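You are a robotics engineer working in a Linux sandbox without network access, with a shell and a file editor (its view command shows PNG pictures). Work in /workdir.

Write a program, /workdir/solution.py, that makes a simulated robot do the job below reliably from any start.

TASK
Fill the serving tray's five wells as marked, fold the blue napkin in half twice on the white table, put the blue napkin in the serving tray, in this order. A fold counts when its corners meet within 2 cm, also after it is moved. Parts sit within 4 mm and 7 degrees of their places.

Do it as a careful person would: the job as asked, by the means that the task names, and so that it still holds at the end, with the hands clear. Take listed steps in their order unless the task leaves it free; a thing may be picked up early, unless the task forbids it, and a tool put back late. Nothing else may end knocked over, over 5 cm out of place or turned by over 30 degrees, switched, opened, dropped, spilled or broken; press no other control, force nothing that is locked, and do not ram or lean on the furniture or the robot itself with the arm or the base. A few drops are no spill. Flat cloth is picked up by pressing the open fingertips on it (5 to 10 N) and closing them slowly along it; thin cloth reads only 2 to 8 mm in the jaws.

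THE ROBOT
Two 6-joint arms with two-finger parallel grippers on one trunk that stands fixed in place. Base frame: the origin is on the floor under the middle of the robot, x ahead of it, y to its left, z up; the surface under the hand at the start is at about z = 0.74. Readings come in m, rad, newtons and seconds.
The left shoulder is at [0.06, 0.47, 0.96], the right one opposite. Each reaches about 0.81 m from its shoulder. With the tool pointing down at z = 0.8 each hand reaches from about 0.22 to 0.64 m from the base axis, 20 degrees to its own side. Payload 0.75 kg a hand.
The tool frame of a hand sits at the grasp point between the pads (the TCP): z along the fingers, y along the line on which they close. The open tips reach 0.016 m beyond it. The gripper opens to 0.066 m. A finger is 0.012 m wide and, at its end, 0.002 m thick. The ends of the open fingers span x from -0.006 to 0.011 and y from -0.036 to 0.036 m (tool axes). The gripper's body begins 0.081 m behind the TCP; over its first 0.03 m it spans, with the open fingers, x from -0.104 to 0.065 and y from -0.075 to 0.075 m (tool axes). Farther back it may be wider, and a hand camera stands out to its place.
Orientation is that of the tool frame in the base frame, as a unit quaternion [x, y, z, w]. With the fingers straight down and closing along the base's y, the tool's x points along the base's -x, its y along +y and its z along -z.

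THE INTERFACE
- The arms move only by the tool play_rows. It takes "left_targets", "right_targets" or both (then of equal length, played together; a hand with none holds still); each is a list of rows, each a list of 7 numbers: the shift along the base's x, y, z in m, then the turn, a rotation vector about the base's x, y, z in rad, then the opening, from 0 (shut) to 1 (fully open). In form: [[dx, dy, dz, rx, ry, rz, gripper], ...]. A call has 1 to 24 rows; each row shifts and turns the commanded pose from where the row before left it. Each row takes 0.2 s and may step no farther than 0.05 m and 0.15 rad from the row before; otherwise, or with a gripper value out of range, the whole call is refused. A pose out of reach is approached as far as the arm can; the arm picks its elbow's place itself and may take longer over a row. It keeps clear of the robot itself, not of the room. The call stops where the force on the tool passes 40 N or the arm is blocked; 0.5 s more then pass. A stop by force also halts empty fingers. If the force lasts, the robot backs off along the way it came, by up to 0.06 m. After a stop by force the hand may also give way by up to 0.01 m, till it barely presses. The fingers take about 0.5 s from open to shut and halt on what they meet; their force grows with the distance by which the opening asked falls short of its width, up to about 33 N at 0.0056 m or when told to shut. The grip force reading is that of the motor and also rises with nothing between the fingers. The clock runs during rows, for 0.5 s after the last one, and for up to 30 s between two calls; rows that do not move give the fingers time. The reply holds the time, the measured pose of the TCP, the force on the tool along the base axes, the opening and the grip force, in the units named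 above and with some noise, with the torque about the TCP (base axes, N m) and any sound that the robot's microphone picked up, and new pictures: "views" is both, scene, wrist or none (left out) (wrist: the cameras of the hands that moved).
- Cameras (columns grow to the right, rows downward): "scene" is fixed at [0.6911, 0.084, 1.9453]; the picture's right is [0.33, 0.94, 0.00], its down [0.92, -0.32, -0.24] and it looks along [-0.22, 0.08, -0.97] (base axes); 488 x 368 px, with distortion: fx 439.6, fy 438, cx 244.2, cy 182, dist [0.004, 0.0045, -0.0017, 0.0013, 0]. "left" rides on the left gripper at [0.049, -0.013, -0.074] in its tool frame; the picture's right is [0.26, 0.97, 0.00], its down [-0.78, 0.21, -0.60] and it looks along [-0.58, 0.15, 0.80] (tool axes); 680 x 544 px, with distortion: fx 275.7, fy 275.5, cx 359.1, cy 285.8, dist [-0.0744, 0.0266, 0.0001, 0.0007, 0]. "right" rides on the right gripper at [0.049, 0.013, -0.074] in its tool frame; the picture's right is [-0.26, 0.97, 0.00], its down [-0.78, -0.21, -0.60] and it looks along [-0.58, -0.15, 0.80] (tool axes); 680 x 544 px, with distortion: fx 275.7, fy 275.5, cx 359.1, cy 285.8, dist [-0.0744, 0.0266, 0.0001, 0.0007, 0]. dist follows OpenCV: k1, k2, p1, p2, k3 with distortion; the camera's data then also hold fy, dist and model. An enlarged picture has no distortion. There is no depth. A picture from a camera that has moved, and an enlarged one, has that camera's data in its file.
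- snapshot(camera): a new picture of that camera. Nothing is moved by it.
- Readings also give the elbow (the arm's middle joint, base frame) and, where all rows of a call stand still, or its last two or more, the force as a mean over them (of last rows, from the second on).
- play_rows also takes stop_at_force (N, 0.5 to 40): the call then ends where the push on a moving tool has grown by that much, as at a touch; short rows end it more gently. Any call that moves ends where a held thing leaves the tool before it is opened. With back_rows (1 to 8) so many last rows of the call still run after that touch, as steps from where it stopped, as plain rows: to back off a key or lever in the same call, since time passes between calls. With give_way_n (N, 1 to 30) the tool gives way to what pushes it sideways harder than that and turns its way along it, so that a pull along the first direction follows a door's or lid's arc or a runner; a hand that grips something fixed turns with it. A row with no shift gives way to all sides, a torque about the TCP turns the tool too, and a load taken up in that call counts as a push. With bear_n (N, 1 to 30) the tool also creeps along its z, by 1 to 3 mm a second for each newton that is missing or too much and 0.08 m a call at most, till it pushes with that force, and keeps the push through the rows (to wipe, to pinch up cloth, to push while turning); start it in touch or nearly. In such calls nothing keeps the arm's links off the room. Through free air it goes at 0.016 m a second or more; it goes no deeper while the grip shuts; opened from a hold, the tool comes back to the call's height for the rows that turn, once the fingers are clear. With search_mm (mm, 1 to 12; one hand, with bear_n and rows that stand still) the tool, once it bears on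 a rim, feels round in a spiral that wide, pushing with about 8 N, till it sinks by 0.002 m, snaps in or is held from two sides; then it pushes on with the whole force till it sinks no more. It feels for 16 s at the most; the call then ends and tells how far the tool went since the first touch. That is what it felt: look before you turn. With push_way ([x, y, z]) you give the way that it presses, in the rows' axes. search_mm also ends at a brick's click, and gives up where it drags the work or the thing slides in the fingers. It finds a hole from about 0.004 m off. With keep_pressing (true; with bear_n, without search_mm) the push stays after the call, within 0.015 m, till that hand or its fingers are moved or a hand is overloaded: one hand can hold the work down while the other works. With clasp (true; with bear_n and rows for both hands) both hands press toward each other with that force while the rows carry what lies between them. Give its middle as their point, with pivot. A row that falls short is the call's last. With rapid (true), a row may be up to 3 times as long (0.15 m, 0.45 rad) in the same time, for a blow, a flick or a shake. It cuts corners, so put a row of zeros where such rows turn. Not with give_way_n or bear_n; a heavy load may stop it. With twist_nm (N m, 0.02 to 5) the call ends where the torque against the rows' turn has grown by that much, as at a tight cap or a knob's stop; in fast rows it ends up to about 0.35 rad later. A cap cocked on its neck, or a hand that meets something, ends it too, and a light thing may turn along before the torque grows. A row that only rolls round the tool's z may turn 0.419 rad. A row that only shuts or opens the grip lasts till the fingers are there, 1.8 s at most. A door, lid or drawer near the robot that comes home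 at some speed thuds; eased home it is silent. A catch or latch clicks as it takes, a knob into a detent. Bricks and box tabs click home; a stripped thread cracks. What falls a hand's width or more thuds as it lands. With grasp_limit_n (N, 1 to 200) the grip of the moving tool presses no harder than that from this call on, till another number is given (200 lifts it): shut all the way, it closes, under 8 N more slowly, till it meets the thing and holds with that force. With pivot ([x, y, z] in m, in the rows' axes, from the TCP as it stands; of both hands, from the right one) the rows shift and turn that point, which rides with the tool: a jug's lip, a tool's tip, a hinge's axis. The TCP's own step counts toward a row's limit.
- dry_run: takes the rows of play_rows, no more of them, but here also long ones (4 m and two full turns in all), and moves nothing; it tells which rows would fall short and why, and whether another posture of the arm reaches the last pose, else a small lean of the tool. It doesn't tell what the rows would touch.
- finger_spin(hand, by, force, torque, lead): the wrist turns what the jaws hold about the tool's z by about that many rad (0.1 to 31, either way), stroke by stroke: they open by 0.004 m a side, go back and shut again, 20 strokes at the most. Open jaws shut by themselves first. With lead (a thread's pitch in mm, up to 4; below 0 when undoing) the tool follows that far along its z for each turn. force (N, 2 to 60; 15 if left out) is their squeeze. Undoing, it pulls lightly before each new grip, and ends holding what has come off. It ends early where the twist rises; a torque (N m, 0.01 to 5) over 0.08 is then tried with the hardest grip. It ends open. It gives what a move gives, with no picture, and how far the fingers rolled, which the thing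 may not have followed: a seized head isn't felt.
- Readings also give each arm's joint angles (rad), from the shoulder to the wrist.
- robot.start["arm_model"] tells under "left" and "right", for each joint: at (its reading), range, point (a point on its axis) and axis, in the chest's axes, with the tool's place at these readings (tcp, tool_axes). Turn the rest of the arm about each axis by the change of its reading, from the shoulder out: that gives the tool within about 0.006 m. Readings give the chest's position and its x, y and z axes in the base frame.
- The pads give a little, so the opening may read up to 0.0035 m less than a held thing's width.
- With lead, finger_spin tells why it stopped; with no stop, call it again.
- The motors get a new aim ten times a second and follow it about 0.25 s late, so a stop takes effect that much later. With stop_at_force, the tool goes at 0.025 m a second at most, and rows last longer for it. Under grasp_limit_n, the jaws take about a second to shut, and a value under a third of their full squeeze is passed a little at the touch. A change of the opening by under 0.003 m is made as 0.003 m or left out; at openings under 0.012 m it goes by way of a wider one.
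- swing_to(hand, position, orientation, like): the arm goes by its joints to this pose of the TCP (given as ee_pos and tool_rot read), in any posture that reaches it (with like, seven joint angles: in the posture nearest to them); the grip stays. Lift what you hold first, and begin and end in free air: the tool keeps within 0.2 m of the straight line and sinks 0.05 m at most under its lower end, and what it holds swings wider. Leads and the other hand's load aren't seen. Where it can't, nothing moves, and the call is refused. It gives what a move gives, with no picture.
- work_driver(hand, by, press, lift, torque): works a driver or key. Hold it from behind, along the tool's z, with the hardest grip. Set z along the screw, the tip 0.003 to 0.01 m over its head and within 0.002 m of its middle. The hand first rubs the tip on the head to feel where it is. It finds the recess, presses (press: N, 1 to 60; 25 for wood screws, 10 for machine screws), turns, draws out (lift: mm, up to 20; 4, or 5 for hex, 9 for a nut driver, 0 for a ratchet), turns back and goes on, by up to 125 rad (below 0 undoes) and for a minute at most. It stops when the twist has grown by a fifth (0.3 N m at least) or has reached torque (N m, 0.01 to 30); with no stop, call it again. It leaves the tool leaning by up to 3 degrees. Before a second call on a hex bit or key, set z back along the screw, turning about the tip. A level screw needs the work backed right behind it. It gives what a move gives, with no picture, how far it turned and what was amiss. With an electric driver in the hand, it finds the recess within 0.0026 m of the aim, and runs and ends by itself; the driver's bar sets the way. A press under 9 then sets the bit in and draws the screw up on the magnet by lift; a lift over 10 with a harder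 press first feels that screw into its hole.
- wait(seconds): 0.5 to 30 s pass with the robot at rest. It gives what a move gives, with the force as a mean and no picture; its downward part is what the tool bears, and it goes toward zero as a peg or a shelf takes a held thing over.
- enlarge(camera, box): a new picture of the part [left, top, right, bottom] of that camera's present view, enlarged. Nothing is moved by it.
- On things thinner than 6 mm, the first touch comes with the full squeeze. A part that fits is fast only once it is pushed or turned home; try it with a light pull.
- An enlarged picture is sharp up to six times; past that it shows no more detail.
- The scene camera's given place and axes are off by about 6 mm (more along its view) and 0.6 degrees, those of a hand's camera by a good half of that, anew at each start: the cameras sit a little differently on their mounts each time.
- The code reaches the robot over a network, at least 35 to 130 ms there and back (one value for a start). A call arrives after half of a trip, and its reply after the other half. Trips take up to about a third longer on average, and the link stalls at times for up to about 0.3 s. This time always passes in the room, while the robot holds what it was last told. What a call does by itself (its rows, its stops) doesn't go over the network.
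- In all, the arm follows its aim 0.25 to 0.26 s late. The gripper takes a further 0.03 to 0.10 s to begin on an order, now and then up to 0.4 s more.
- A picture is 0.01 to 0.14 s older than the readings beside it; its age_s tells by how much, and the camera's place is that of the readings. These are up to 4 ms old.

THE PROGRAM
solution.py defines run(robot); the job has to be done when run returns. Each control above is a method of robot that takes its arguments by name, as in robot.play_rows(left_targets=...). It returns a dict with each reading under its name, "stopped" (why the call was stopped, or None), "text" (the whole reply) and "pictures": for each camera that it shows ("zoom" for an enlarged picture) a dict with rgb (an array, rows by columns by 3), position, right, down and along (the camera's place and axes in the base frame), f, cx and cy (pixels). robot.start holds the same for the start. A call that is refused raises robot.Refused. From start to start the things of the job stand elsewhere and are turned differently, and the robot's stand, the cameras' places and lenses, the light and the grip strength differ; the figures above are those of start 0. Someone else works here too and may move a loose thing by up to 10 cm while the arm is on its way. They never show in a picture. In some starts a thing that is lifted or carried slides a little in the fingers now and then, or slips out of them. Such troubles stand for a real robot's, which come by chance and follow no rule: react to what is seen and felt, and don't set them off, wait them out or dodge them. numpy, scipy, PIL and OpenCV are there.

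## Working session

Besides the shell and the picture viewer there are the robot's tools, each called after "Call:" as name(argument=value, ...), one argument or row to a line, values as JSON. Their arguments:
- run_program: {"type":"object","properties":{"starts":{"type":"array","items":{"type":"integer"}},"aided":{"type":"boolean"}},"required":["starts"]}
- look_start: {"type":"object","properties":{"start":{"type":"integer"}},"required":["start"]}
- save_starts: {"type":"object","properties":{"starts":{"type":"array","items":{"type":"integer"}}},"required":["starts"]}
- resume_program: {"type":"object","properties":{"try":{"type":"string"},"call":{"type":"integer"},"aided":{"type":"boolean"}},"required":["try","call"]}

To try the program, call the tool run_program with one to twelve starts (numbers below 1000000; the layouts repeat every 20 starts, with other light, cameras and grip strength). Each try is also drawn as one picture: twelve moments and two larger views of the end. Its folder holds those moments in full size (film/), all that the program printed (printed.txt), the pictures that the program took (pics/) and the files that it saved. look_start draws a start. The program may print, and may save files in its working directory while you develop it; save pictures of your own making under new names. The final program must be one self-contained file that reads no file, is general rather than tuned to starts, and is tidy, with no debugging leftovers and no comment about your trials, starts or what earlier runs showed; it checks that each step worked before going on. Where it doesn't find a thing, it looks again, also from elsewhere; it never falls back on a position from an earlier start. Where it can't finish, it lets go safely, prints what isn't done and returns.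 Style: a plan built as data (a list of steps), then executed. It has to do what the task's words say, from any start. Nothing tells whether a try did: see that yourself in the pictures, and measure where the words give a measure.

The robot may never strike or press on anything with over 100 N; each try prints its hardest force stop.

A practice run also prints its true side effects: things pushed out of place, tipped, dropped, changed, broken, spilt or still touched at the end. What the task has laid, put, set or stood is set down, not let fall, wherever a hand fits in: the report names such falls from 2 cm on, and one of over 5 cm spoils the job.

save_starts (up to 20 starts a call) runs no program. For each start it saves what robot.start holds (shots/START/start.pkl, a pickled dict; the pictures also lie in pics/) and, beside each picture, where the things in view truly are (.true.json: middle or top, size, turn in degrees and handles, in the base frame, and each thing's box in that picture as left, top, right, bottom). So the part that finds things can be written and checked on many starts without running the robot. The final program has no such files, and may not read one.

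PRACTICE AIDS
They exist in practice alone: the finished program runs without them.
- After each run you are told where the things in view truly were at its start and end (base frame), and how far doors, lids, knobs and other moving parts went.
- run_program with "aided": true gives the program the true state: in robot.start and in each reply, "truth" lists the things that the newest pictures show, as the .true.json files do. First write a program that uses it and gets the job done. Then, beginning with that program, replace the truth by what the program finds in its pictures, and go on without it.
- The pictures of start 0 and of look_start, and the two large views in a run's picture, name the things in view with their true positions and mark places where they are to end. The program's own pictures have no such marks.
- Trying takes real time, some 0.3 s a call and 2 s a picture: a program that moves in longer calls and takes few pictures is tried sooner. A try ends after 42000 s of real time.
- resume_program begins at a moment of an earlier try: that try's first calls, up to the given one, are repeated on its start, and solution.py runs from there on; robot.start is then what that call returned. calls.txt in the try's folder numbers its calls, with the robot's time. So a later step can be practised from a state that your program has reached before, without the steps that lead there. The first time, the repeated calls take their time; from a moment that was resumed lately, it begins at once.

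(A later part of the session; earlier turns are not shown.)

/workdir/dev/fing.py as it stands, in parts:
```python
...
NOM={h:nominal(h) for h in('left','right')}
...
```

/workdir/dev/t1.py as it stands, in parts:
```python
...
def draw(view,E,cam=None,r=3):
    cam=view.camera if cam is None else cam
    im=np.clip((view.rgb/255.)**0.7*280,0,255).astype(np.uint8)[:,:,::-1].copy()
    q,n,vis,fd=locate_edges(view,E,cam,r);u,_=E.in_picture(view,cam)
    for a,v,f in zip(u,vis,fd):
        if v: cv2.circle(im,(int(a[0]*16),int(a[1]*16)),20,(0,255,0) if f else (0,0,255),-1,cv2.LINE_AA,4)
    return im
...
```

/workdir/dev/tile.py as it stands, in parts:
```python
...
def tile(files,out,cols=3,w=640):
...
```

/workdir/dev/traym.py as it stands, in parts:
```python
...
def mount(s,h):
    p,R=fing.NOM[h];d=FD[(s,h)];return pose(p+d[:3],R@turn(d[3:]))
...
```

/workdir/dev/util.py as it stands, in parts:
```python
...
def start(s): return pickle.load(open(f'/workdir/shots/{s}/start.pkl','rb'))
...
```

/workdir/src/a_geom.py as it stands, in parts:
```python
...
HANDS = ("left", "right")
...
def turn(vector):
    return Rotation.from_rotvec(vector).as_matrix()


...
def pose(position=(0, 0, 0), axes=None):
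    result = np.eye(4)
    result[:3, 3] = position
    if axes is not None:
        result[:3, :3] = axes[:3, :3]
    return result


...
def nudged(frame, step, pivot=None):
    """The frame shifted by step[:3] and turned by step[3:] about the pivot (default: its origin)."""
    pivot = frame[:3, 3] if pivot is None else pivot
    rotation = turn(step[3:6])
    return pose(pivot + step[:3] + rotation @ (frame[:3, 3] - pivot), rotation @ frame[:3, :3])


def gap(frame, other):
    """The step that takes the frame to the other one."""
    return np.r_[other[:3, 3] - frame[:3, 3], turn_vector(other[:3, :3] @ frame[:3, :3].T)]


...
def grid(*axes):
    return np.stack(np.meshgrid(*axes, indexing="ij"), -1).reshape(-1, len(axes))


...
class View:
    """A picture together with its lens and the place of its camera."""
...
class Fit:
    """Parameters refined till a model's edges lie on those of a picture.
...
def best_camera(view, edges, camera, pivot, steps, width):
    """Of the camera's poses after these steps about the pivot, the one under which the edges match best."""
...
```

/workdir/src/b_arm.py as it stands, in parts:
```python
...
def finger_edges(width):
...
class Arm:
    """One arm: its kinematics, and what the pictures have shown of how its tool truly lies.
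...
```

```bash
cd /workdir; cat src/c_cloth_see.py src/z_dev.py dev/build.sh dev/t1.py dev/util.py dev/tile.py; cat dev/layouts.txt
```

```text
# ---------------------------------------------------------------- seeing the napkin

CLOTH_Z = TABLE_Z + 0.0015
CHECK_LOOK = (0.85, 0.52, 0.17, 0.25)


class Map:
    """A picture redrawn as seen from straight above, on a level plane; rows run along x and columns along y."""

    def __init__(self, view, low, high, height, cell=0.001):
        self.low, self.cell, self.height = np.array(low[:2], float), cell, height
        axes = [np.arange(a, b, cell) for a, b in zip(low[:2], high[:2])]
        self.points = grid(*axes, [height]).reshape(len(axes[0]), len(axes[1]), 3)
        pixels = view.project(self.points)
        self.seen = view.sees(pixels, 0)
        self.rgb = view.colour(pixels, 0.5) * self.seen[..., None]
        bright = self.rgb[self.seen] if self.seen.any() else np.ones((1, 3))
        self.white = np.median(bright[bright.min(1) >= np.percentile(bright.min(1), 85)], 0)
        self.shade = self.rgb / np.maximum(self.white, 1)

    def place(self, columns_rows):
        cells = np.asarray(columns_rows, float).reshape(-1, 2)[:, ::-1]
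        return np.c_[self.low + cells * self.cell, np.full(len(cells), self.height)]

    def cells(self, points):
        return ((np.asarray(points)[..., :2] - self.low) / self.cell)[..., ::-1]

    def blueness(self):
        red, _, blue = np.moveaxis(self.shade, -1, 0)
        return (blue - red) / (blue + red + 0.1)


def check_edges(plan):
    """The outlines of the napkin's dark squares."""
    dark = plan.blueness() > 0.27
    red = cv2.GaussianBlur(plan.shade[..., 0], (0, 0), 0.8)
    slope = np.stack(np.gradient(cv2.GaussianBlur(red, (0, 0), 1.2))[::-1], -1)
    edges = Edges()
    for outline in cv2.findContours(dark.astype(np.uint8), cv2.RETR_LIST, cv2.CHAIN_APPROX_NONE)[0]:
        if cv2.contourArea(outline) * plan.cell ** 2 < 4e-4:
            continue
        cells = outline[::8, 0].astype(np.float32)
        outward = unit(sample(slope, cells))
        offsets = np.arange(-4, 4.1, 0.25)
        rise = np.maximum(np.gradient(sample(red, cells[:, None] + outward[:, None] * offsets[:, None]), axis=1), 0)
        weights = np.maximum(rise - 0.5 * rise.max(1, keepdims=True), 0) + 1e-9
        cells = cells + outward * ((weights * offsets).sum(1) / weights.sum(1))[:, None]
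        across = np.c_[outward[:, ::-1], np.zeros(len(cells))]
        edges += Edges(plan.place(cells), np.cross(UP, across), [CHECK_LOOK] * len(cells))[rise.sum(1) > 0.2]
    return edges


# ---- development aids
import time, os, pickle
np.set_printoptions(precision=1, suppress=True, linewidth=200)
T0 = time.time()
CALLS = [0]
TRUTH = {}
def note(*a): print("   ", *a)
def trace(body, reply, plans):
    odd = [l for l in reply["text"].split("\n") if not l.startswith(("left_", "right_", "chest", "t:")) and "joints allow" not in l]
    o = f'[{CALLS[0]}] t={reply["t"]:.1f} ({time.time()-T0:.0f})'
    for arm in plans: o += f' | {arm.name[0]} {1e3*arm.tool[:3,3]} F{arm.force} T{100*arm.torque} w{1e3*arm.width:.1f}'
    print(o, *odd, reply["stopped"] or "")
class Spy:
    def __init__(s, robot):
        s._r = robot; s.start = robot.start; s.Refused = robot.Refused; s.log = [("start", {}, robot.start)]; s._see(robot.start)
    def _see(s, r):
        seen = set()
        for t in r.get("truth") or []:
            if t["name"] not in seen: TRUTH[t["name"]] = t; seen.add(t["name"])
    def __getattr__(s, name):
        def call(**k):
            r = getattr(s._r, name)(**k); CALLS[0] += 1; s._see(r); s.log.append((name, k, r)); return r
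        return call
def nap(tag=""):
    t = TRUTH.get("blue napkin")
    if t is None: return
    c = np.array(t["own_corners"]); d = lambda i, j: round(1e3 * np.linalg.norm(c[i] - c[j]))
    print("    NAPKIN", tag, (1e3 * c).round().astype(int).tolist(), t["top_z"], t["lies_open"], "d03 d12 d01 d23", d(0, 3), d(1, 2), d(0, 1), d(2, 3)); return c
def start_number():
    import re
    return int(re.search(r"start(\d+)", os.getcwd()).group(1))
#!/bin/bash
cd /workdir; cat src/[a-y]_*.py src/z_dev.py "$@" > solution.py; python3 -m py_compile solution.py
import sys; sys.path.insert(0,'/workdir/dev'); sys.path.insert(0,'/workdir')
from util import *
from solution import *
import solution as S
from tile import tile
def draw(view,E,cam=None,r=3):
    cam=view.camera if cam is None else cam
    im=np.clip((view.rgb/255.)**0.7*280,0,255).astype(np.uint8)[:,:,::-1].copy()
    q,n,vis,fd=locate_edges(view,E,cam,r);u,_=E.in_picture(view,cam)
    for a,v,f in zip(u,vis,fd):
        if v: cv2.circle(im,(int(a[0]*16),int(a[1]*16)),20,(0,255,0) if f else (0,0,255),-1,cv2.LINE_AA,4)
    return im
if __name__=='__main__':
    FM,FD=pickle.load(open('dev/fing.pkl','rb'));import fing
    for s in range(20):
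        st=start(s)
        for h in HANDS:
            a=Arm(h,st);a.view(st['pictures'][h]);p,R=fing.NOM[h];d=FD[(s,h)];g=gap(pose(p+d[:3],R@turn(d[3:])),a.mount)
            if not a.mount_known or abs(g[:3]).max()>0.0005: print(s,h,a.mount_known,1e3*g)
    ims=[]
    for s in (9,5,0):
        st,log=pickle.load(open(f'runs/006_start{s}/log.pkl','rb'));v=View(loadpic(f'runs/006_start{s}/pics/004_zoom'))
        c=np.array(truth(s)['blue napkin']['centre']);plan=Map(v,c-0.25,c+0.25,CLOTH_Z);E=check_edges(plan);print(len(E));ims.append(draw(v,E))
        a=Arm('right',st);a.view(st['pictures']['right'])
        for i,r in enumerate(log[2:]):
            a.read(r);w=a.view(r['pictures']['right']);ok=a.take_bearings(w,lambda eye:E)
            if i<3: ims.append(draw(w,E))
        print(np.degrees(a.offsets[:6]),a.offsets[12:]*1e3)
    tile(ims,'dev/t.png',4,480)
import json, pickle, numpy as np, cv2
np.set_printoptions(precision=4,suppress=True,linewidth=200)
def loadpic(path):
    path=path[:-4] if path.endswith('.png') else path
    p=json.load(open(path+'.json'))
    for k in ('position','right','down','along','dist'):
        if k in p: p[k]=np.array(p[k],float)
    p['rgb']=cv2.imread(path+'.png')[:,:,::-1].copy()
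    return p
def start(s): return pickle.load(open(f'/workdir/shots/{s}/start.pkl','rb'))
def truth(s):
    T={}
    for t in json.load(open(f'/workdir/shots/{s}/pics/000_scene.true.json'))['things']: T.setdefault(t['name'],t)
    return T
def proj(p,X):
    X=np.asarray(X,float); d=X-p['position']
    z=d@p['along']; x=d@p['right']/z; y=d@p['down']/z
    if 'dist' in p:
        k1,k2,p1,p2,k3=p['dist']; r=x*x+y*y; g=1+r*(k1+r*(k2+r*k3))
        x,y=x*g+2*p1*x*y+p2*(r+2*x*x), y*g+p1*(r+2*y*y)+2*p2*x*y
    return np.stack([p['f']*x+p['cx'],p.get('fy',p['f'])*y+p['cy']],-1)
def ortho(p,c,yaw,z,xr,yr,res):
    a=np.radians(yaw); u=np.arange(xr[0],xr[1],res); v=np.arange(yr[1],yr[0],-res)
    U,V=np.meshgrid(u,v)
    X=np.stack([c[0]+U*np.cos(a)-V*np.sin(a),c[1]+U*np.sin(a)+V*np.cos(a),U*0+z],-1)
    m=proj(p,X).astype(np.float32)
    return cv2.remap(p['rgb'],m[...,0],m[...,1],cv2.INTER_CUBIC)
def scatter(x,y,c=None,title='',w=320,h=300):
    im=np.full((h,w,3),255,np.uint8);x=np.array(x);y=np.array(y)
    fx=lambda v:int(30+(v-x.min())/(np.ptp(x)+1e-12)*(w-40));fy=lambda v:int(h-25-(v-y.min())/(np.ptp(y)+1e-12)*(h-50))
    cv2.line(im,(fx(0),0),(fx(0),h),(200,200,200));cv2.line(im,(0,fy(0)),(w,fy(0)),(200,200,200))
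    pal=[(255,0,0),(0,0,255),(0,160,0),(200,0,200),(0,160,200),(100,100,100),(0,0,0)]
    for i in range(len(x)): cv2.circle(im,(fx(x[i]),fy(y[i])),2,pal[int(c[i])%7] if c is not None else pal[0],-1)
    cv2.putText(im,f'{title} y[{y.min():.3g},{y.max():.3g}]',(2,12),0,0.42,(0,0,0));cv2.putText(im,f'x[{x.min():.3g},{x.max():.3g}]',(2,h-5),0,0.42,(0,0,0))
    return im
import sys, cv2, numpy as np, os
def tile(files,out,cols=3,w=640):
    ims=[]
    for f in files:
        im=cv2.imread(f) if isinstance(f,str) else f
        s=w/im.shape[1]; im=cv2.resize(im,None,fx=s,fy=s,interpolation=cv2.INTER_AREA if s<1 else cv2.INTER_CUBIC)
        if isinstance(f,str): cv2.putText(im,os.path.basename(f)[:-4],(4,16),0,0.55,(0,255,255),1,cv2.LINE_AA)
        ims.append(im)
    h=max(i.shape[0] for i in ims)
    ims=[np.pad(i[:,:w],((0,h-i.shape[0]),(0,max(0,w-i.shape[1])),(0,0))) for i in ims]
    while len(ims)%cols: ims.append(np.zeros_like(ims[0]))
    cv2.imwrite(out,np.vstack([np.hstack(ims[i:i+cols]) for i in range(0,len(ims),cols)]))
if __name__=='__main__':
    tile(sys.argv[3:],'/workdir/dev/t.png',int(sys.argv[1]),int(sys.argv[2]))
== 0 [0.342, 0.2883, 0.9901] [0.3507, 0.0002, 0.9515] [0.6911 0.084  1.9453] [-0.0001, -0.0001, 0.9601]
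   serving tray [0.568, 0.34, 0.756] [0.3, 0.33, 0.032] 86.0
   juice glass [0.585, 0.424, 0.786] [0.056, 0.055, 0.08] 86.0
   green dip pot [0.676, 0.372, 0.769] [0.05, 0.049, 0.046] 86.0
   yellow butter pot [0.668, 0.272, 0.767] [0.043, 0.042, 0.042] 86.0
   white salt shaker [0.571, 0.245, 0.773] [0.027, 0.027, 0.055] 86.0
   black pepper shaker [0.578, 0.329, 0.773] [0.027, 0.027, 0.055] 86.0
   blue napkin [[0.261, 0.169], [0.259, -0.194], [0.62, -0.203], [0.622, 0.161]]
   white table [0.52, 0.13, 0.74] [0.9, 0.61] -90.0
   serving tray [0.61, 0.337, 0.746] [0.282, 0.23] 86.0
== 1 [0.3359, 0.3741, 1.0646] [0.3499, 0.0191, 0.9498] [ 0.3015 -0.1402  1.9244] [0.0001, 0.0001, 0.9601]
   serving tray [0.503, 0.396, 0.756] [0.3, 0.33, 0.032] -98.0
   juice glass [0.481, 0.313, 0.786] [0.056, 0.055, 0.08] -98.0
   green dip pot [0.393, 0.371, 0.769] [0.05, 0.049, 0.046] -98.0
   yellow butter pot [0.407, 0.47, 0.767] [0.043, 0.042, 0.042] -98.0
   white salt shaker [0.506, 0.492, 0.773] [0.027, 0.027, 0.055] -98.0
   black pepper shaker [0.494, 0.407, 0.773] [0.027, 0.027, 0.055] -98.0
   blue napkin [[0.329, 0.131], [0.28, -0.227], [0.633, -0.286], [0.685, 0.074]]
   white table [0.52, 0.13, 0.74] [0.9, 0.61] -90.0
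   serving tray [0.462, 0.402, 0.746] [0.282, 0.23] -98.0
== 2 [0.3782, 0.4308, 1.0434] [0.286, 0.0175, 0.9517] [0.5134 0.2635 1.963 ] [0.0001, 0.0001, 0.9598]
   serving tray [0.565, 0.343, 0.756] [0.3, 0.33, 0.032] -88.0
   juice glass [0.557, 0.258, 0.786] [0.056, 0.055, 0.08] -88.0
   green dip pot [0.461, 0.3, 0.769] [0.05, 0.049, 0.046] -88.0
   yellow butter pot [0.458, 0.4, 0.767] [0.043, 0.042, 0.042] -88.0
   white salt shaker [0.552, 0.438, 0.773] [0.027, 0.027, 0.055] -88.0
   black pepper shaker [0.554, 0.353, 0.773] [0.027, 0.027, 0.055] -88.0
   blue napkin [[0.27, 0.125], [0.247, -0.237], [0.606, -0.266], [0.628, 0.096]]
   white table [0.52, 0.13, 0.74] [0.9, 0.61] -90.0
   serving tray [0.523, 0.342, 0.746] [0.282, 0.23] -88.0
== 3 [0.3305, 0.3938, 1.0613] [0.3504, 0.0209, 0.9506] [0.6681 0.3598 1.9353] [-0.0002, 0.0001, 0.96]
   serving tray [0.558, 0.372, 0.756] [0.3, 0.33, 0.032] -77.0
   juice glass [0.567, 0.287, 0.786] [0.056, 0.055, 0.08] -77.0
   green dip pot [0.464, 0.31, 0.769] [0.05, 0.049, 0.046] -77.0
   yellow butter pot [0.442, 0.408, 0.767] [0.043, 0.042, 0.042] -77.0
   white salt shaker [0.527, 0.463, 0.773] [0.027, 0.027, 0.055] -77.0
   black pepper shaker [0.546, 0.38, 0.773] [0.027, 0.027, 0.055] -77.0
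   blue napkin [[0.311, 0.169], [0.309, -0.194], [0.67, -0.203], [0.672, 0.161]]
   white table [0.57, 0.13, 0.74] [0.9, 0.61] -90.0
   serving tray [0.517, 0.363, 0.746] [0.282, 0.23] -77.0
== 4 [0.3701, 0.4297, 1.0421] [0.2856, 0.0211, 0.9506] [0.6278 0.298  1.9524] [0.0, -0.0, 0.96]
   serving tray [0.465, 0.354, 0.756] [0.3, 0.33, 0.032] -94.0
   juice glass [0.45, 0.27, 0.786] [0.056, 0.055, 0.08] -94.0
   green dip pot [0.358, 0.321, 0.769] [0.05, 0.049, 0.046] -94.0
   yellow butter pot [0.364, 0.421, 0.767] [0.043, 0.042, 0.042] -94.0
   white salt shaker [0.461, 0.45, 0.773] [0.027, 0.027, 0.055] -94.0
   black pepper shaker [0.456, 0.365, 0.773] [0.027, 0.027, 0.055] -94.0
   blue napkin [[0.269, 0.152], [0.318, -0.206], [0.675, -0.165], [0.626, 0.194]]
   white table [0.57, 0.13, 0.74] [0.9, 0.61] -90.0
   serving tray [0.424, 0.357, 0.746] [0.282, 0.23] -94.0
== 5 [0.3494, 0.4601, 1.0271] [0.2874, -0.0085, 1.0427] [ 0.6568 -0.2424  1.8938] [-0.0002, -0.0001, 0.96]
   serving tray [0.476, 0.392, 0.756] [0.3, 0.33, 0.032] 81.0
   juice glass [0.499, 0.475, 0.786] [0.056, 0.055, 0.08] 81.0
   green dip pot [0.586, 0.416, 0.769] [0.05, 0.049, 0.046] 81.0
   yellow butter pot [0.57, 0.317, 0.767] [0.043, 0.042, 0.042] 81.0
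   white salt shaker [0.471, 0.297, 0.773] [0.027, 0.027, 0.055] 81.0
   black pepper shaker [0.484, 0.381, 0.773] [0.027, 0.027, 0.055] 81.0
   blue napkin [[0.296, 0.136], [0.293, -0.227], [0.653, -0.236], [0.656, 0.127]]
   white table [0.57, 0.13, 0.74] [0.9, 0.61] -90.0
   serving tray [0.517, 0.386, 0.746] [0.282, 0.23] 81.0
== 6 [0.3118, 0.4845, 1.0278] [0.3501, 0.0129, 0.9501] [0.2981 0.3618 1.9432] [0.0, 0.0001, 0.9601]
   serving tray [0.495, 0.377, 0.756] [0.3, 0.33, 0.032] -93.0
   juice glass [0.481, 0.293, 0.786] [0.056, 0.055, 0.08] -93.0
   green dip pot [0.388, 0.342, 0.769] [0.05, 0.049, 0.046] -93.0
   yellow butter pot [0.392, 0.442, 0.767] [0.043, 0.042, 0.042] -93.0
   white salt shaker [0.489, 0.472, 0.773] [0.027, 0.027, 0.055] -93.0
   black pepper shaker [0.485, 0.387, 0.773] [0.027, 0.027, 0.055] -93.0
   blue napkin [[0.271, 0.231], [0.298, -0.131], [0.656, -0.11], [0.628, 0.22]]
   white table [0.52, 0.18, 0.74] [0.9, 0.61] -90.0
   serving tray [0.453, 0.379, 0.746] [0.282, 0.23] -93.0
   red screw cap [0.28, -0.378, 0.757] [0.029, 0.029, 0.034] 0.0
== 7 [0.3109, 0.321, 1.0698] [0.3505, 0.0011, 0.9509] [ 0.7376 -0.1585  1.9061] [0.0, -0.0001, 0.96]
   serving tray [0.461, 0.385, 0.756] [0.3, 0.33, 0.032] 177.0
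   juice glass [0.377, 0.399, 0.786] [0.056, 0.055, 0.08] 177.0
   green dip pot [0.427, 0.492, 0.769] [0.05, 0.049, 0.046] 177.0
   yellow butter pot [0.526, 0.487, 0.767] [0.043, 0.042, 0.042] 177.0
   white salt shaker [0.557, 0.39, 0.773] [0.027, 0.027, 0.055] 177.0
   black pepper shaker [0.472, 0.394, 0.773] [0.027, 0.027, 0.055] 177.0
   blue napkin [[0.306, 0.119], [0.288, -0.244], [0.647, -0.268], [0.665, 0.094]]
   white table [0.57, 0.13, 0.74] [0.9, 0.61] -90.0
   serving tray [0.463, 0.426, 0.746] [0.282, 0.23] 177.0
== 8 [0.3156, 0.4193, 1.0563] [0.35, 0.0104, 0.9503] [0.5872 0.0518 1.9642] [-0.0002, 0.0001, 0.9599]
   serving tray [0.453, 0.354, 0.756] [0.3, 0.33, 0.032] -94.0
   juice glass [0.437, 0.27, 0.786] [0.056, 0.055, 0.08] -94.0
   green dip pot [0.346, 0.321, 0.769] [0.05, 0.049, 0.046] -94.0
   yellow butter pot [0.352, 0.421, 0.767] [0.043, 0.042, 0.042] -94.0
   white salt shaker [0.449, 0.45, 0.773] [0.027, 0.027, 0.055] -94.0
   black pepper shaker [0.444, 0.365, 0.773] [0.027, 0.027, 0.055] -94.0
   blue napkin [[0.265, 0.126], [0.219, -0.234], [0.575, -0.287], [0.621, 0.074]]
   white table [0.52, 0.08, 0.74] [0.9, 0.61] -90.0
   serving tray [0.412, 0.357, 0.746] [0.282, 0.23] -94.0
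== 9 [0.4067, 0.4346, 0.9996] [0.2856, 0.0188, 0.9503] [0.1754 0.0447 1.9332] [-0.0002, 0.0, 0.96]
   serving tray [0.446, 0.347, 0.756] [0.3, 0.33, 0.032] -91.0
   juice glass [0.434, 0.262, 0.786] [0.056, 0.055, 0.08] -91.0
   green dip pot [0.34, 0.309, 0.769] [0.05, 0.049, 0.046] -91.0
   yellow butter pot [0.342, 0.409, 0.767] [0.043, 0.042, 0.042] -91.0
   white salt shaker [0.438, 0.442, 0.773] [0.027, 0.027, 0.055] -91.0
   black pepper shaker [0.436, 0.357, 0.773] [0.027, 0.027, 0.055] -91.0
   blue napkin [[0.293, 0.095], [0.264, -0.267], [0.623, -0.302], [0.651, 0.06]]
   white table [0.52, 0.08, 0.74] [0.9, 0.61] -90.0
   serving tray [0.405, 0.348, 0.746] [0.282, 0.23] -91.0
== 10 [0.3641, 0.3921, 1.0829] [0.2862, -0.0341, 1.0395] [ 0.5682 -0.0052  1.9618] [0.0, -0.0002, 0.96]
   serving tray [0.608, 0.373, 0.756] [0.3, 0.33, 0.032] -12.0
   juice glass [0.69, 0.347, 0.786] [0.056, 0.055, 0.08] -12.0
   green dip pot [0.627, 0.263, 0.769] [0.05, 0.049, 0.046] -12.0
   yellow butter pot [0.529, 0.283, 0.767] [0.043, 0.042, 0.042] -12.0
   white salt shaker [0.513, 0.383, 0.773] [0.027, 0.027, 0.055] -12.0
   black pepper shaker [0.597, 0.366, 0.773] [0.027, 0.027, 0.055] -12.0
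   blue napkin [[0.336, 0.132], [0.309, -0.229], [0.667, -0.263], [0.695, 0.099]]
   white table [0.57, 0.13, 0.74] [0.9, 0.61] -90.0
   serving tray [0.6, 0.333, 0.746] [0.282, 0.23] -12.0
== 11 [0.3384, 0.3831, 0.9776] [0.2835, 0.0371, 0.9512] [0.558  0.5104 1.9151] [0.0001, -0.0002, 0.96]
   serving tray [0.527, 0.384, 0.756] [0.3, 0.33, 0.032] 85.0
   juice glass [0.544, 0.468, 0.786] [0.056, 0.055, 0.08] 85.0
   green dip pot [0.635, 0.415, 0.769] [0.05, 0.049, 0.046] 85.0
   yellow butter pot [0.627, 0.316, 0.767] [0.043, 0.042, 0.042] 85.0
   white salt shaker [0.529, 0.289, 0.773] [0.027, 0.027, 0.055] 85.0
   black pepper shaker [0.536, 0.373, 0.773] [0.027, 0.027, 0.055] 85.0
   blue napkin [[0.259, 0.158], [0.308, -0.202], [0.665, -0.159], [0.616, 0.201]]
   white table [0.52, 0.18, 0.74] [0.9, 0.61] -90.0
   serving tray [0.569, 0.381, 0.746] [0.282, 0.23] 85.0
== 12 [0.3798, 0.4669, 1.0677] [0.3504, 0.0192, 0.9503] [0.3365 0.0962 1.9654] [-0.0002, -0.0, 0.9601]
   serving tray [0.477, 0.351, 0.756] [0.3, 0.33, 0.032] -92.0
   juice glass [0.464, 0.266, 0.786] [0.056, 0.055, 0.08] -92.0
   green dip pot [0.37, 0.315, 0.769] [0.05, 0.049, 0.046] -92.0
   yellow butter pot [0.374, 0.415, 0.767] [0.043, 0.042, 0.042] -92.0
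   white salt shaker [0.47, 0.446, 0.773] [0.027, 0.027, 0.055] -92.0
   black pepper shaker [0.467, 0.361, 0.773] [0.027, 0.027, 0.055] -92.0
   blue napkin [[0.232, 0.016], [0.311, -0.338], [0.664, -0.266], [0.585, 0.088]]
   white table [0.52, 0.08, 0.74] [0.9, 0.61] -90.0
   serving tray [0.435, 0.353, 0.746] [0.282, 0.23] -92.0
== 13 [0.376, 0.4387, 0.9795] [0.2852, 0.0229, 0.9514] [ 0.4885 -0.04    1.9494] [0.0001, -0.0001, 0.9601]
   serving tray [0.611, 0.399, 0.756] [0.3, 0.33, 0.032] 2.0
   juice glass [0.696, 0.392, 0.786] [0.056, 0.055, 0.08] 2.0
   green dip pot [0.655, 0.296, 0.769] [0.05, 0.049, 0.046] 2.0
   yellow butter pot [0.555, 0.292, 0.767] [0.043, 0.042, 0.042] 2.0
   white salt shaker [0.516, 0.385, 0.773] [0.027, 0.027, 0.055] 2.0
   black pepper shaker [0.601, 0.388, 0.773] [0.027, 0.027, 0.055] 2.0
   blue napkin [[0.254, 0.178], [0.245, -0.185], [0.605, -0.201], [0.614, 0.162]]
   white table [0.52, 0.18, 0.74] [0.9, 0.61] -90.0
   serving tray [0.612, 0.357, 0.746] [0.282, 0.23] 2.0
== 14 [0.3571, 0.444, 1.0838] [0.3501, -0.0014, 0.9517] [ 0.3746 -0.1177  1.9401] [-0.0001, 0.0001, 0.96]
   serving tray [0.528, 0.38, 0.756] [0.3, 0.33, 0.032] -174.0
   juice glass [0.442, 0.38, 0.786] [0.056, 0.055, 0.08] -174.0
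   green dip pot [0.476, 0.48, 0.769] [0.05, 0.049, 0.046] -174.0
   yellow butter pot [0.576, 0.491, 0.767] [0.043, 0.042, 0.042] -174.0
   white salt shaker [0.621, 0.4, 0.773] [0.027, 0.027, 0.055] -174.0
   black pepper shaker [0.537, 0.391, 0.773] [0.027, 0.027, 0.055] -174.0
   blue napkin [[0.232, 0.123], [0.268, -0.239], [0.627, -0.209], [0.59, 0.152]]
   white table [0.52, 0.13, 0.74] [0.9, 0.61] -90.0
   serving tray [0.523, 0.421, 0.746] [0.282, 0.23] -174.0
== 15 [0.3644, 0.3788, 1.0688] [0.2873, -0.0065, 1.0334] [ 0.586  -0.1852  1.9212] [-0.0001, -0.0, 0.9599]
   serving tray [0.538, 0.354, 0.756] [0.3, 0.33, 0.032] 87.0
   juice glass [0.553, 0.438, 0.786] [0.056, 0.055, 0.08] 87.0
   green dip pot [0.645, 0.388, 0.769] [0.05, 0.049, 0.046] 87.0
   yellow butter pot [0.639, 0.288, 0.767] [0.043, 0.042, 0.042] 87.0
   white salt shaker [0.543, 0.258, 0.773] [0.027, 0.027, 0.055] 87.0
   black pepper shaker [0.547, 0.343, 0.773] [0.027, 0.027, 0.055] 87.0
   blue napkin [[0.311, 0.169], [0.309, -0.194], [0.67, -0.203], [0.672, 0.161]]
   white table [0.57, 0.13, 0.74] [0.9, 0.61] -90.0
   serving tray [0.579, 0.351, 0.746] [0.282, 0.23] 87.0
== 16 [0.3742, 0.4656, 1.0813] [0.2853, 0.0247, 0.9815] [0.6329 0.0483 1.9547] [0.0001, -0.0, 0.96]
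   serving tray [0.528, 0.376, 0.756] [0.3, 0.33, 0.032] -81.0
   juice glass [0.53, 0.291, 0.786] [0.056, 0.055, 0.08] -81.0
   green dip pot [0.43, 0.321, 0.769] [0.05, 0.049, 0.046] -81.0
   yellow butter pot [0.415, 0.42, 0.767] [0.043, 0.042, 0.042] -81.0
   white salt shaker [0.504, 0.469, 0.773] [0.027, 0.027, 0.055] -81.0
   black pepper shaker [0.516, 0.385, 0.773] [0.027, 0.027, 0.055] -81.0
   blue napkin [[0.287, 0.13], [0.25, -0.231], [0.607, -0.275], [0.644, 0.086]]
   white table [0.52, 0.13, 0.74] [0.9, 0.61] -90.0
   serving tray [0.487, 0.37, 0.746] [0.282, 0.23] -81.0
== 17 [0.4112, 0.3631, 1.0729] [0.3502, 0.0142, 0.9509] [ 0.6087 -0.0817  1.9458] [0.0, 0.0, 0.9599]
   serving tray [0.561, 0.351, 0.756] [0.3, 0.33, 0.032] 78.0
   juice glass [0.588, 0.432, 0.786] [0.056, 0.055, 0.08] 78.0
   green dip pot [0.672, 0.369, 0.769] [0.05, 0.049, 0.046] 78.0
   yellow butter pot [0.652, 0.271, 0.767] [0.043, 0.042, 0.042] 78.0
   white salt shaker [0.552, 0.256, 0.773] [0.027, 0.027, 0.055] 78.0
   black pepper shaker [0.569, 0.339, 0.773] [0.027, 0.027, 0.055] 78.0
   blue napkin [[0.311, 0.169], [0.309, -0.194], [0.67, -0.203], [0.672, 0.161]]
   white table [0.57, 0.13, 0.74] [0.9, 0.61] -90.0
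   serving tray [0.602, 0.343, 0.746] [0.282, 0.23] 78.0
== 18 [0.3973, 0.4342, 1.026] [0.3508, -0.0111, 0.9944] [ 0.7159 -0.0902  1.9287] [-0.0001, 0.0002, 0.9599]
   serving tray [0.462, 0.382, 0.756] [0.3, 0.33, 0.032] -13.0
   juice glass [0.543, 0.354, 0.786] [0.056, 0.055, 0.08] -13.0
   green dip pot [0.478, 0.271, 0.769] [0.05, 0.049, 0.046] -13.0
   yellow butter pot [0.381, 0.293, 0.767] [0.043, 0.042, 0.042] -13.0
   white salt shaker [0.367, 0.393, 0.773] [0.027, 0.027, 0.055] -13.0
   black pepper shaker [0.45, 0.374, 0.773] [0.027, 0.027, 0.055] -13.0
   blue napkin [[0.293, 0.093], [0.32, -0.269], [0.679, -0.249], [0.652, 0.113]]
   white table [0.57, 0.13, 0.74] [0.9, 0.61] -90.0
   serving tray [0.453, 0.342, 0.746] [0.282, 0.23] -13.0
== 19 [0.4237, 0.3917, 1.0102] [0.3511, 0.0138, 0.951] [0.5872 0.0721 1.9679] [-0.0, 0.0, 0.9598]
   serving tray [0.567, 0.369, 0.756] [0.3, 0.33, 0.032] 71.0
   juice glass [0.604, 0.446, 0.786] [0.056, 0.055, 0.08] 71.0
   green dip pot [0.679, 0.372, 0.769] [0.05, 0.049, 0.046] 71.0
   yellow butter pot [0.646, 0.278, 0.767] [0.043, 0.042, 0.042] 71.0
   white salt shaker [0.545, 0.276, 0.773] [0.027, 0.027, 0.055] 71.0
   black pepper shaker [0.573, 0.356, 0.773] [0.027, 0.027, 0.055] 71.0
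   blue napkin [[0.355, 0.141], [0.331, -0.221], [0.69, -0.252], [0.714, 0.11]]
   white table [0.57, 0.13, 0.74] [0.9, 0.61] -90.0
   serving tray [0.606, 0.356, 0.746] [0.282, 0.23] 71.0
```

View /workdir/start0/pics/000_scene.png

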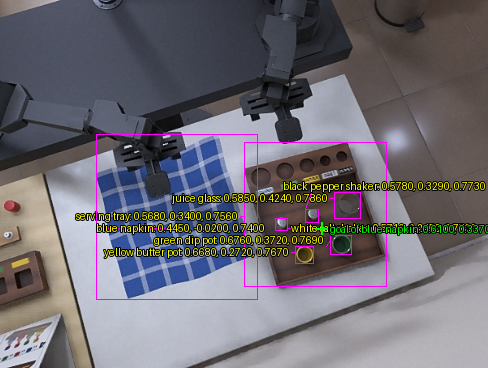

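```bash
cd /workdir; sed -i 's/^FINGER_LOOK = .*/FINGER_LOOK = (1.0, 0.9, 0.9, 0.0)/' src/b_arm.py; dev/build.sh; time python3 dev/t1.py 2>&1 | head -100; cat dev/traym.py | head -80
```

```text
0 left False [-5.6  0.9  4.1  2.6 -5.4  6.1]
0 right False [ 0.2 -0.4  1.6  6.4  4.4 -3.5]
2 left False [-2.6  0.3  6.5 -2.8 -0.9  0.9]
3 left False [-0.2  1.   3.8  3.6 -0.5  8. ]
6 left False [ 0.3  0.9  7.9 -1.5 -1.1  2.9]
7 left False [ 2.6 -1.3 -4.1  0.8 -3.1 -0.8]
10 right True [ 0.2 -0.5 -0.2 -4.1 -1.  -3.4]
11 left False [-1.4  1.8  5.7  0.1  0.5  7.1]
13 left False [0.  1.8 3.  2.1 0.5 0.7]
19 left False [-2.1  0.7  3.7  2.7 -1.7  7.6]
19 right False [ 1.8 -2.1 -3.9 -3.1  0.7  3.7]
804
    bearings right 624 0.99 1.2 [ -0.7   3.6   0.8  -0.4 -27.5  38.8]
    bearings right 611 1.0 0.8 [-0.7 -0.3 -0.4 -2.1 -2.9 -1.8]
    bearings right 408 0.99 1.0 [-0.5  1.   0.4  2.   2.5  1.3]
    bearings right 590 0.99 0.8 [-0.2  0.4  0.1  2.   0.4  1.9]
    bearings right 237 0.98 0.7 [-0.2 -1.  -0.3 -0.9  1.1 -0.7]
    bearings right 521 0.99 0.9 [-0.1  0.3  0.7  2.  -0.   2.2]
    bearings right 379 0.98 0.4 [-0.   0.1  0.1  0.4 -0.1  1. ]
    bearings right 341 1.0 1.0 [ 0.4  0.5  0.6  2.6  0.9 -0.7]
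    bearings right 214 0.98 1.1 [-0.8 -0.8 -0.4 -1.6  0.5 -0.6]
    bearings right 239 0.98 0.5 [-0.3 -0.2 -0.3 -0.4 -0.5  0.3]
    bearings right 439 1.0 0.6 [-0.  -0.  -0.  -1.5  0.3 -1.1]
    bearings right 491 1.0 0.6 [ 0.1 -0.2 -0.  -1.9 -0.5 -0.4]
    bearings right 390 0.99 0.9 [ 0.1 -0.4 -0.2 -2.6  0.5  0.5]
    bearings right 246 0.98 0.4 [-0.4  0.1 -0.  -0.4  0.6 -0.2]
[ 0.2  0.3 -0.6 -1.2 -0.7 -1.5] [-6.9  1.9  0.5  0.9]
801
    bearings right 627 1.0 1.5 [  2.9  11.3   3.7   5.2  25.3 -17. ]
    bearings right 404 1.0 1.8 [-0.6  2.7  1.6  0.7 -0.7  5.1]
    bearings right 522 0.99 0.9 [-0.6  0.2 -0.4  2.4 -0.9  0.1]
    bearings right 592 0.99 1.0 [-1.   0.1 -0.4  0.6  0.7  1.6]
    bearings right 634 1.0 0.6 [ 0.  -0.3 -0.6 -0.8  0.6 -0.6]
    bearings right 565 0.99 1.4 [ 1.5  0.7  0.5  2.3  1.8 -2.3]
    bearings right 375 0.98 1.1 [ 0.1 -0.6 -0.6 -0.5  2.5 -1.6]
    bearings right 359 0.98 0.7 [-0.2 -0.3 -0.5 -0.5  0.7  1.2]
    bearings right 408 0.99 0.6 [ 0.  -0.  -0.4 -0.5  1.  -0.8]
    bearings right 565 1.0 2.5 [ 1.6  0.6  2.   3.4  0.4 -1.7]
    bearings right 415 0.95 0.9 [-0.2  0.7  0.2  2.   0.3  0.2]
    bearings right 632 0.98 2.9 [-1.2  1.6  1.4  5.4  3.   4.1]
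    bearings right 617 0.99 0.8 [-0.2 -0.6  0.2  0.9  0.   1.6]
    bearings right 633 0.99 0.6 [0.1 0.2 0.4 0.8 1.1 0.3]
[-0.2 -0.3 -0.1  1.   1.1  0.4] [ 6.6 12.   0.6 -4.1]
818
    bearings right 577 0.99 1.9 [ -7.6 -14.7   4.9 -14.8  15.  -54.5]
    bearings right 493 0.97 2.3 [-1.9 -2.6 -1.8  1.6  4.9  7.7]
    bearings right 584 0.97 1.2 [-0.4 -0.6 -1.1 -1.5  1.7  1.4]
    bearings right 635 0.99 0.8 [-0.1 -0.7 -0.4 -0.2 -1.6  1.3]
    bearings right 522 0.99 1.1 [ 0.5 -0.2 -0.7 -3.4  2.5  2. ]
    bearings right 293 0.98 0.9 [ 0.1 -0.7 -0.6 -1.4  0.9  0.7]
    bearings right 629 0.99 1.0 [ 0.4  1.   0.1  1.8  0.4 -0.1]
    bearings right 379 0.98 0.8 [-0.2  0.4 -0.7 -0.6 -0.2  0.7]
    bearings right 596 0.98 1.2 [-0.7  0.3  0.3  2.4  1.9  2.5]
    bearings right 651 0.98 0.6 [-0.1 -0.3 -0.1 -0.4  0.2  1.8]
    bearings right 556 0.98 0.8 [ 0.4 -0.1  0.1 -1.7  1.4  1.2]
    bearings right 389 0.98 0.6 [ 0.1 -0.3 -0.1 -0.8  1.6  0. ]
    bearings right 516 0.99 1.3 [ 0.2 -0.4 -1.  -1.4 -0.2 -2.9]
    bearings right 402 1.0 0.6 [ 0.1  0.5 -0.1 -0.1  0.5 -0.5]
[ 0.1 -0.3  0.4 -0.2  0.9  3.2] [ -4.6 -12.5   1.3   3.5]
import sys; sys.path.insert(0,'/workdir/dev'); sys.path.insert(0,'/workdir/src')
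from util import *
from a_geom import *
import fing
from tile import tile
FM,FD=pickle.load(open('dev/fing.pkl','rb'))
def mount(s,h):
    p,R=fing.NOM[h];d=FD[(s,h)];return pose(p+d[:3],R@turn(d[3:]))
def toolpose(r,h): return pose(r[h+'_ee_pos'],Rotation.from_quat(r[h+'_tool_rot']).as_matrix())
def hide(view,M,w):
    for sg in(-1,1):
        V=(FM+[0,w/2,0])*[1,sg,1]; A,B,C,D=V
        P=np.array([A+(D-A)*t for t in np.linspace(1.8,0,8)]+[B+(C-B)*t for t in np.linspace(0,1.3,8)])
        u=view.project(P,M); far=680 if u[0,0]>u[-1,0] else 0
        u=np.r_[u,[[u[-1,0],600],[far,600],[far,u[0,1]]]]
        cv2.fillPoly(view.hidden,[u.astype(np.int32)],1)
    view.hidden=cv2.dilate(view.hidden,np.ones((5,5)))
STEP=dict(table=[0.5,0.75,0.9,0.5],well=[.45,.5,.5,0],lab=[[-.46,-.77,-.91,.4],[.09,-.54,-.36,.25],[-.64,-.76,-.15,.35],[-.69,-.91,-1.03,.45],[.6,.43,.3,0]])
P0=np.r_[[-.1126,-.0436,.0195,.0725,.1205],[.0272,.0242,.0208,.01545,.01545],.1285,.0877,.02225,.00765,.15,.165,.165,.024,.032,.149]
def tray_edges(P,eye):
    wx,wr=P[:5],P[5:10];wy,ly,lw,lh,hx,hy,hy2,rim,top,hx2=P[10:]
    E=Edges();tag=[]
    for i in range(5):
        E+=Edges.circle([wx[i],wy,0.032],wr[i],STEP['well'],20);tag+=[f'w{i}']*20
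        c=np.array([[wx[i]-lw,ly-lh],[wx[i]+lw,ly-lh],[wx[i]+lw,ly+lh],[wx[i]-lw,ly+lh]]);c=np.c_[c,[0.032]*4]
        for k in range(4): n=(9,4)[k%2];E+=Edges.line(c[k],c[(k+1)%4],STEP['lab'][i],n);tag+=[f'l{i}']*n
    for a,b,z,n in (((-hx2,-hy2),(hx2,-hy2),rim,24),((hx2,-hy2),(hx2,.075),rim,20),((hx,.075),(hx,hy),top,10),((hx,hy),(-hx,hy),top,30),((-hx,hy),(-hx,.075),top,10),((-hx2,.075),(-hx2,-hy2),rim,20)):
        out=np.array([b[1]-a[1],a[0]-b[0]]); zz=0 if out@(eye[:2]-a)>0 else z
        E+=Edges.line([*a,zz],[*b,zz],STEP['table'],n);tag+=['t' if zz else 'b']*n
    return E,np.array(tag)
def draw(view,E,cam,r=3):
    im=np.clip((view.rgb/255.)**0.7*280,0,255).astype(np.uint8)[:,:,::-1].copy()
    q,n,vis,fd=locate_edges(view,E,cam,r);u,_=E.in_picture(view,cam)
    for a,v,f in zip(u,vis,fd):
        if v: cv2.circle(im,(int(a[0]*16),int(a[1]*16)),20,(0,255,0) if f else (0,0,255),-1,cv2.LINE_AA,4)
    return im
def coarse(view,E,cam,pivot):
    for ang,st,sh,width in ((0.13,0.026,[0],6),(0.027,0.009,[-.008,0,.008],3)):
        r=np.arange(-ang,ang+1e-6,st);g=grid(sh,sh,sh,r,r,r)
        Rm=Rotation.from_rotvec(g[:,3:]).as_matrix();C=np.tile(np.eye(4),(len(g),1,1));C[:,:3,:3]=Rm@cam[:3,:3];C[:,:3,3]=pivot+g[:,:3]+Rm@(cam[:3,3]-pivot)
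        Es=E[view.sees(view.project(E.points,cam),-20)];Es=Es[::max(1,len(Es.points)//150)]
        cam=C[best_cameras(view,Es,C,width)[0]]
    return cam
if __name__=='__main__':
    data=[];ims=[]
    for s in (9,5,0):
        st,log=pickle.load(open(f'runs/006_start{s}/log.pkl','rb'));t=truth(s)['serving tray']
        W=pose([*t['centre'][:2],0.74],turn(UP*np.radians(t['yaw'])))
        for r in [st]+log[2:]:
            v=View(r['pictures']['left']);M=mount(s,'left');hide(v,M,0.066)
            T=inverse(W)@toolpose(r,'left');cam0=T@M;E,tag=tray_edges(P0,cam0[:3,3])
            cam=coarse(v,E,cam0,T[:3,3]);E,tag=tray_edges(P0,cam[:3,3])
            x,n,sh=fit_edges(v,lambda x:E,lambda x:nudged(cam,x),np.zeros(6),np.r_[[.02]*3,[.1]*3]);cam=nudged(cam,x)
            d=gap(W@T,W@cam@inverse(M));print(s,n,round(sh,2),(d[:3]*1000).round(1),np.degrees(d[3:]).round(1))
            data.append((s,r,v,cam,W,n,sh));ims.append(draw(v,E,cam))
    tile(ims[:3]+ims[15:21]+ims[30:33],'dev/t.png',4,480)
    pickle.dump([(s,{k:v for k,v in r.items()},cam,W,n,sh) for s,r,v,cam,W,n,sh in data],open('dev/trayfits.pkl','wb'))

    good=[d for d in data if d[5]>120]
    P=P0.copy();cams=[d[3] for d in good]
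    for it in range(4):
        A=np.zeros((len(P),len(P)));bb=np.zeros(len(P));rs=[]
        for k,d in enumerate(good):
            v=d[2];eye=cams[k][:3,3];E,tag=tray_edges(P,eye)
            x,n,sh=fit_edges(v,lambda x:E,lambda x:nudged(cams[k],x),np.zeros(6),np.r_[[.02]*3,[.1]*3],(4,3));cam=cams[k]=nudged(cams[k],x)
            q,nn,vis,fd=locate_edges(v,E,cam,3)
            f=lambda P,x:((v.project(tray_edges(P,eye)[0].points,nudged(cam,x))-q)*nn).sum(1)[fd]
            r=f(P,np.zeros(6));w=1/np.sqrt(1+(r/.7)**2)
            JP=np.stack([(f(P+e*1e-5,np.zeros(6))-r)*1e5 for e in np.eye(len(P))],1)*w[:,None];JX=np.stack([(f(P,e*1e-5)-r)*1e5 for e in np.eye(6)],1)*w[:,None]
            Q=JP-JX@np.linalg.lstsq(JX,JP,rcond=None)[0];A+=Q.T@Q;bb+=Q.T@(r*w);rs.append(r)
        sg=np.full(len(P),0.003);sg[[14,15,18]]=1e-6;sg[[16,19]]=2e-5
        P=P-np.linalg.solve(A+np.diag(1/sg**2),bb+(P-P0)/sg**2);print(np.median(abs(np.concatenate(rs))),(P*1000).round(2))
    out=[]
    for d,cam in zip(good,cams):
        s,r=d[:2];W=d[4];M=mount(s,'left');g=gap(toolpose(r,'left'),W@cam@inverse(M));print(s,d[5],(g[:3]*1000).round(1),np.degrees(g[3:]).round(1),r['left_joint angles'])
        out.append((s,r,cam,W))
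    pickle.dump((P,out),open('dev/trayfits.pkl','wb'))
real	0m6.184s
user	0m5.539s
sys	0m0.560s
```

```bash
cd /workdir; cat > dev/t2.py <<'EOF'
from t1 import *
import fing
FM,FD=pickle.load(open('dev/fing.pkl','rb'))
ims=[]
for s in range(20):
    st=start(s)
    for h in HANDS:
        a=Arm(h,st);view=View(st['pictures'][h]);self=a
        edges = finger_edges(self.width)
        across, along = np.arange(-0.010, 0.0101, 0.0014), np.arange(-0.018, 0.0181, 0.003)
        shifts = grid(across, across, along) @ self.mount[:3, :3].T
        rough = best_camera(view, edges, self.mount, np.zeros(3), np.c_[shifts, 0 * shifts], 4)
        spread = np.r_[[0.006] * 3, [0.005] * 3]
        fit = Fit(view, lambda x: edges, lambda x: nudged(self.mount, x * spread), gap(self.mount, rough) / spread)
        m=nudged(self.mount, fit.x * spread)
        p,R=fing.NOM[h];d=FD[(s,h)];g=gap(pose(p+d[:3],R@turn(d[3:])),m)
        print(s,h,fit.count,round(fit.share,2),1e3*g, 1e3*d)
        if fit.share<=0.8: ims.append(draw(view,edges,m))
tile(ims,'dev/t.png',4,480)
EOF
python3 dev/t2.py
```

```text
0 left 49 0.63 [ 0.3  0.5  0.2  3.1 -4.2  3.4] [ 5.6 -0.9 -3.8  5.1  5.2 -3.8]
0 right 60 0.77 [-0.1  0.1 -0.3  2.5  3.2 -0. ] [ 0.2  0.7 -1.7 -1.9  2.6  6.5]
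1 left 66 0.85 [ 0.1  0.2 -0.2  1.4 -0.1  1.9] [ 2.5  0.5 -1.2 -0.5  5.1 -0.2]
1 right 73 0.94 [ 0.1 -0.2 -0.2 -1.9 -0.5 -1.4] [-3.5 -1.2  5.4  1.6 -2.5  1.2]
2 left 54 0.69 [ 0.1 -0.1  0.2 -1.1 -1.5 -0.2] [ 2.5 -0.  -6.9  1.7 -2.  -1. ]
2 right 66 0.85 [-0.1 -0.3 -0.3 -1.5  2.5 -2.6] [-0.7  1.3  2.  -2.7 -3.1  5.7]
3 left 60 0.77 [ 0.2  0.7  0.   3.3 -0.1  5.9] [ 0.1 -1.2 -3.9 -0.9  6.1 -5.1]
3 right 67 0.86 [ 0.1 -0.3 -0.4 -3.6 -0.1 -1.9] [ 3.   2.4 -0.5 -2.5 -4.7 -5. ]
4 left 73 0.94 [ 0.   0.4 -0.2  3.   0.8  2.4] [-0.2 -2.3 -2.2 -1.5  4.6 -1.7]
4 right 66 0.85 [-0.1 -0.1 -0.4 -0.8  3.1 -1.2] [ 0.7  0.6 -7.6 -5.9 -4.3  0.9]
5 left 72 0.92 [ 0.1  0.2 -0.   1.7 -1.4  1.4] [-4.7  0.8  4.7  0.7  4.6  2.3]
5 right 70 0.9 [ 0.   0.   0.  -0.1 -0.7  0.3] [-2.5 -2.3  2.7 -0.2 -1.5 -3. ]
6 left 58 0.74 [ 0.1  0.1  0.1  0.2 -1.1  1.2] [-0.1 -0.9 -7.9 -0.1  0.7 -4.7]
6 right 70 0.9 [ 0.1  0.1  0.1  1.2 -1.  -0.1] [-1.6 -0.4  3.9  2.7  3.2  4.6]
7 left 61 0.78 [ 0.1  0.   0.2  0.4 -2.  -0.2] [-2.7  1.4  4.6  1.5  1.6  2.5]
7 right 77 0.99 [-0.  -0.3 -0.3 -3.   1.5 -2.4] [-1.4 -3.6  9.1 -6.8 -8.1 -1.6]
8 left 75 0.96 [ 0.1  0.3 -0.1  2.5 -0.8  2.2] [-2.6  1.3  1.7  1.2  6.3 -0.4]
8 right 77 0.99 [ 0.   0.  -0.   0.8  0.   0. ] [ 0.5  1.5 -4.8  0.2  0.6  1.7]
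9 left 64 0.82 [ 0.1  0.3 -0.   0.8  0.4  3.7] [ 4.5 -4.7 -2.9  1.3  5.5 -7.2]
9 right 71 0.91 [-0.1  0.1  0.1  0.1  0.4  0.5] [-2.6 -1.6  3.3 -2.1  1.4 -2. ]
10 left 67 0.86 [ 0.   0.1 -0.2 -0.3  0.9  1.1] [ 3.7 -3.9 -5.   0.2 -0.4 -5.1]
10 right 77 0.99 [ 0.2 -0.5 -0.2 -4.1 -1.  -3.4] [-1.4 -1.1 -3.3  0.1 -7.6 -0.5]
11 left 56 0.72 [ 0.1  0.4 -0.1  1.7  0.5  3.2] [ 1.5 -1.9 -5.4 -1.5  4.5 -5.6]
11 right 75 0.96 [ 0.  -0.  -0.   0.5 -0.1 -0.7] [-1.2 -0.3  3.3  0.9  1.1  6.5]
12 left 69 0.88 [ 0.   0.  -0.  -0.5  0.1  0.9] [ 3.8  0.7  4.8  0.1  0.3 -6.2]
12 right 75 0.96 [ 0.2 -0.   0.   1.4 -3.  -1.2] [-0.6 -1.4  3.4  5.1  0.8  9.6]
13 left 60 0.77 [-0.   0.1 -0.   0.8  0.1  0.1] [-0.  -1.8 -3.   0.1  1.5  1.2]
13 right 72 0.92 [-0.2 -0.2 -0.4 -1.4  4.7 -1.9] [-1.1 -0.2 -1.4 -4.3 -2.   3.5]
14 left 66 0.85 [ 0.3  0.5  0.1  3.4 -2.9  3.6] [ 1.5 -0.4  5.1  3.7  8.2  1.8]
14 right 71 0.91 [-0.   0.1 -0.1  0.7  0.2  0. ] [ 2.4 -2.1  2.1  1.5  1.7  1.1]
15 left 64 0.82 [-0.   0.3 -0.2  1.9  1.8  2.8] [ 0.7  1.3 -3.7 -0.5  5.  -3.4]
15 right 65 0.83 [ 0.1 -0.   0.  -0.5 -1.8 -0. ] [ 2.6 -0.5 -2.5  3.7 -1.5 -4.1]
16 left 66 0.85 [-0.1  0.3 -0.3  1.8  3.7  2.8] [-1.7 -0.1  2.7 -7.2  4.  -4.5]
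16 right 74 0.95 [-0.1 -0.4 -0.4 -3.   2.9 -2.1] [-0.4 -0.1  0.9 -6.8 -4.5  1.2]
17 left 63 0.81 [ 0.1  0.1  0.   1.5 -2.1  0.6] [-9.1  1.   5.6  2.2  4.   3.5]
17 right 68 0.87 [ 0.1  0.1 -0.1  1.3 -1.2  0.7] [-1.9 -0.3  4.2  3.1  3.8  2.1]
18 left 70 0.9 [-0.  -0.1 -0.1 -1.1  0.8 -0.1] [ 2.1 -0.5 -2.9 -0.6 -2.7 -4.4]
18 right 73 0.94 [ 0.1 -0.  -0.  -0.  -1.3 -0.1] [-2.8 -1.1 -0.2 -1.  -3.8 -1.9]
19 left 62 0.79 [ 0.2  0.6  0.   2.9 -0.3  5.1] [ 1.9 -0.6 -3.7  0.4  6.9 -3.7]
19 right 62 0.79 [ 0.  -0.  -0.1 -0.5  0.4  0.4] [-2.   2.6  4.  -1.7 -1.1 -3.3]
```

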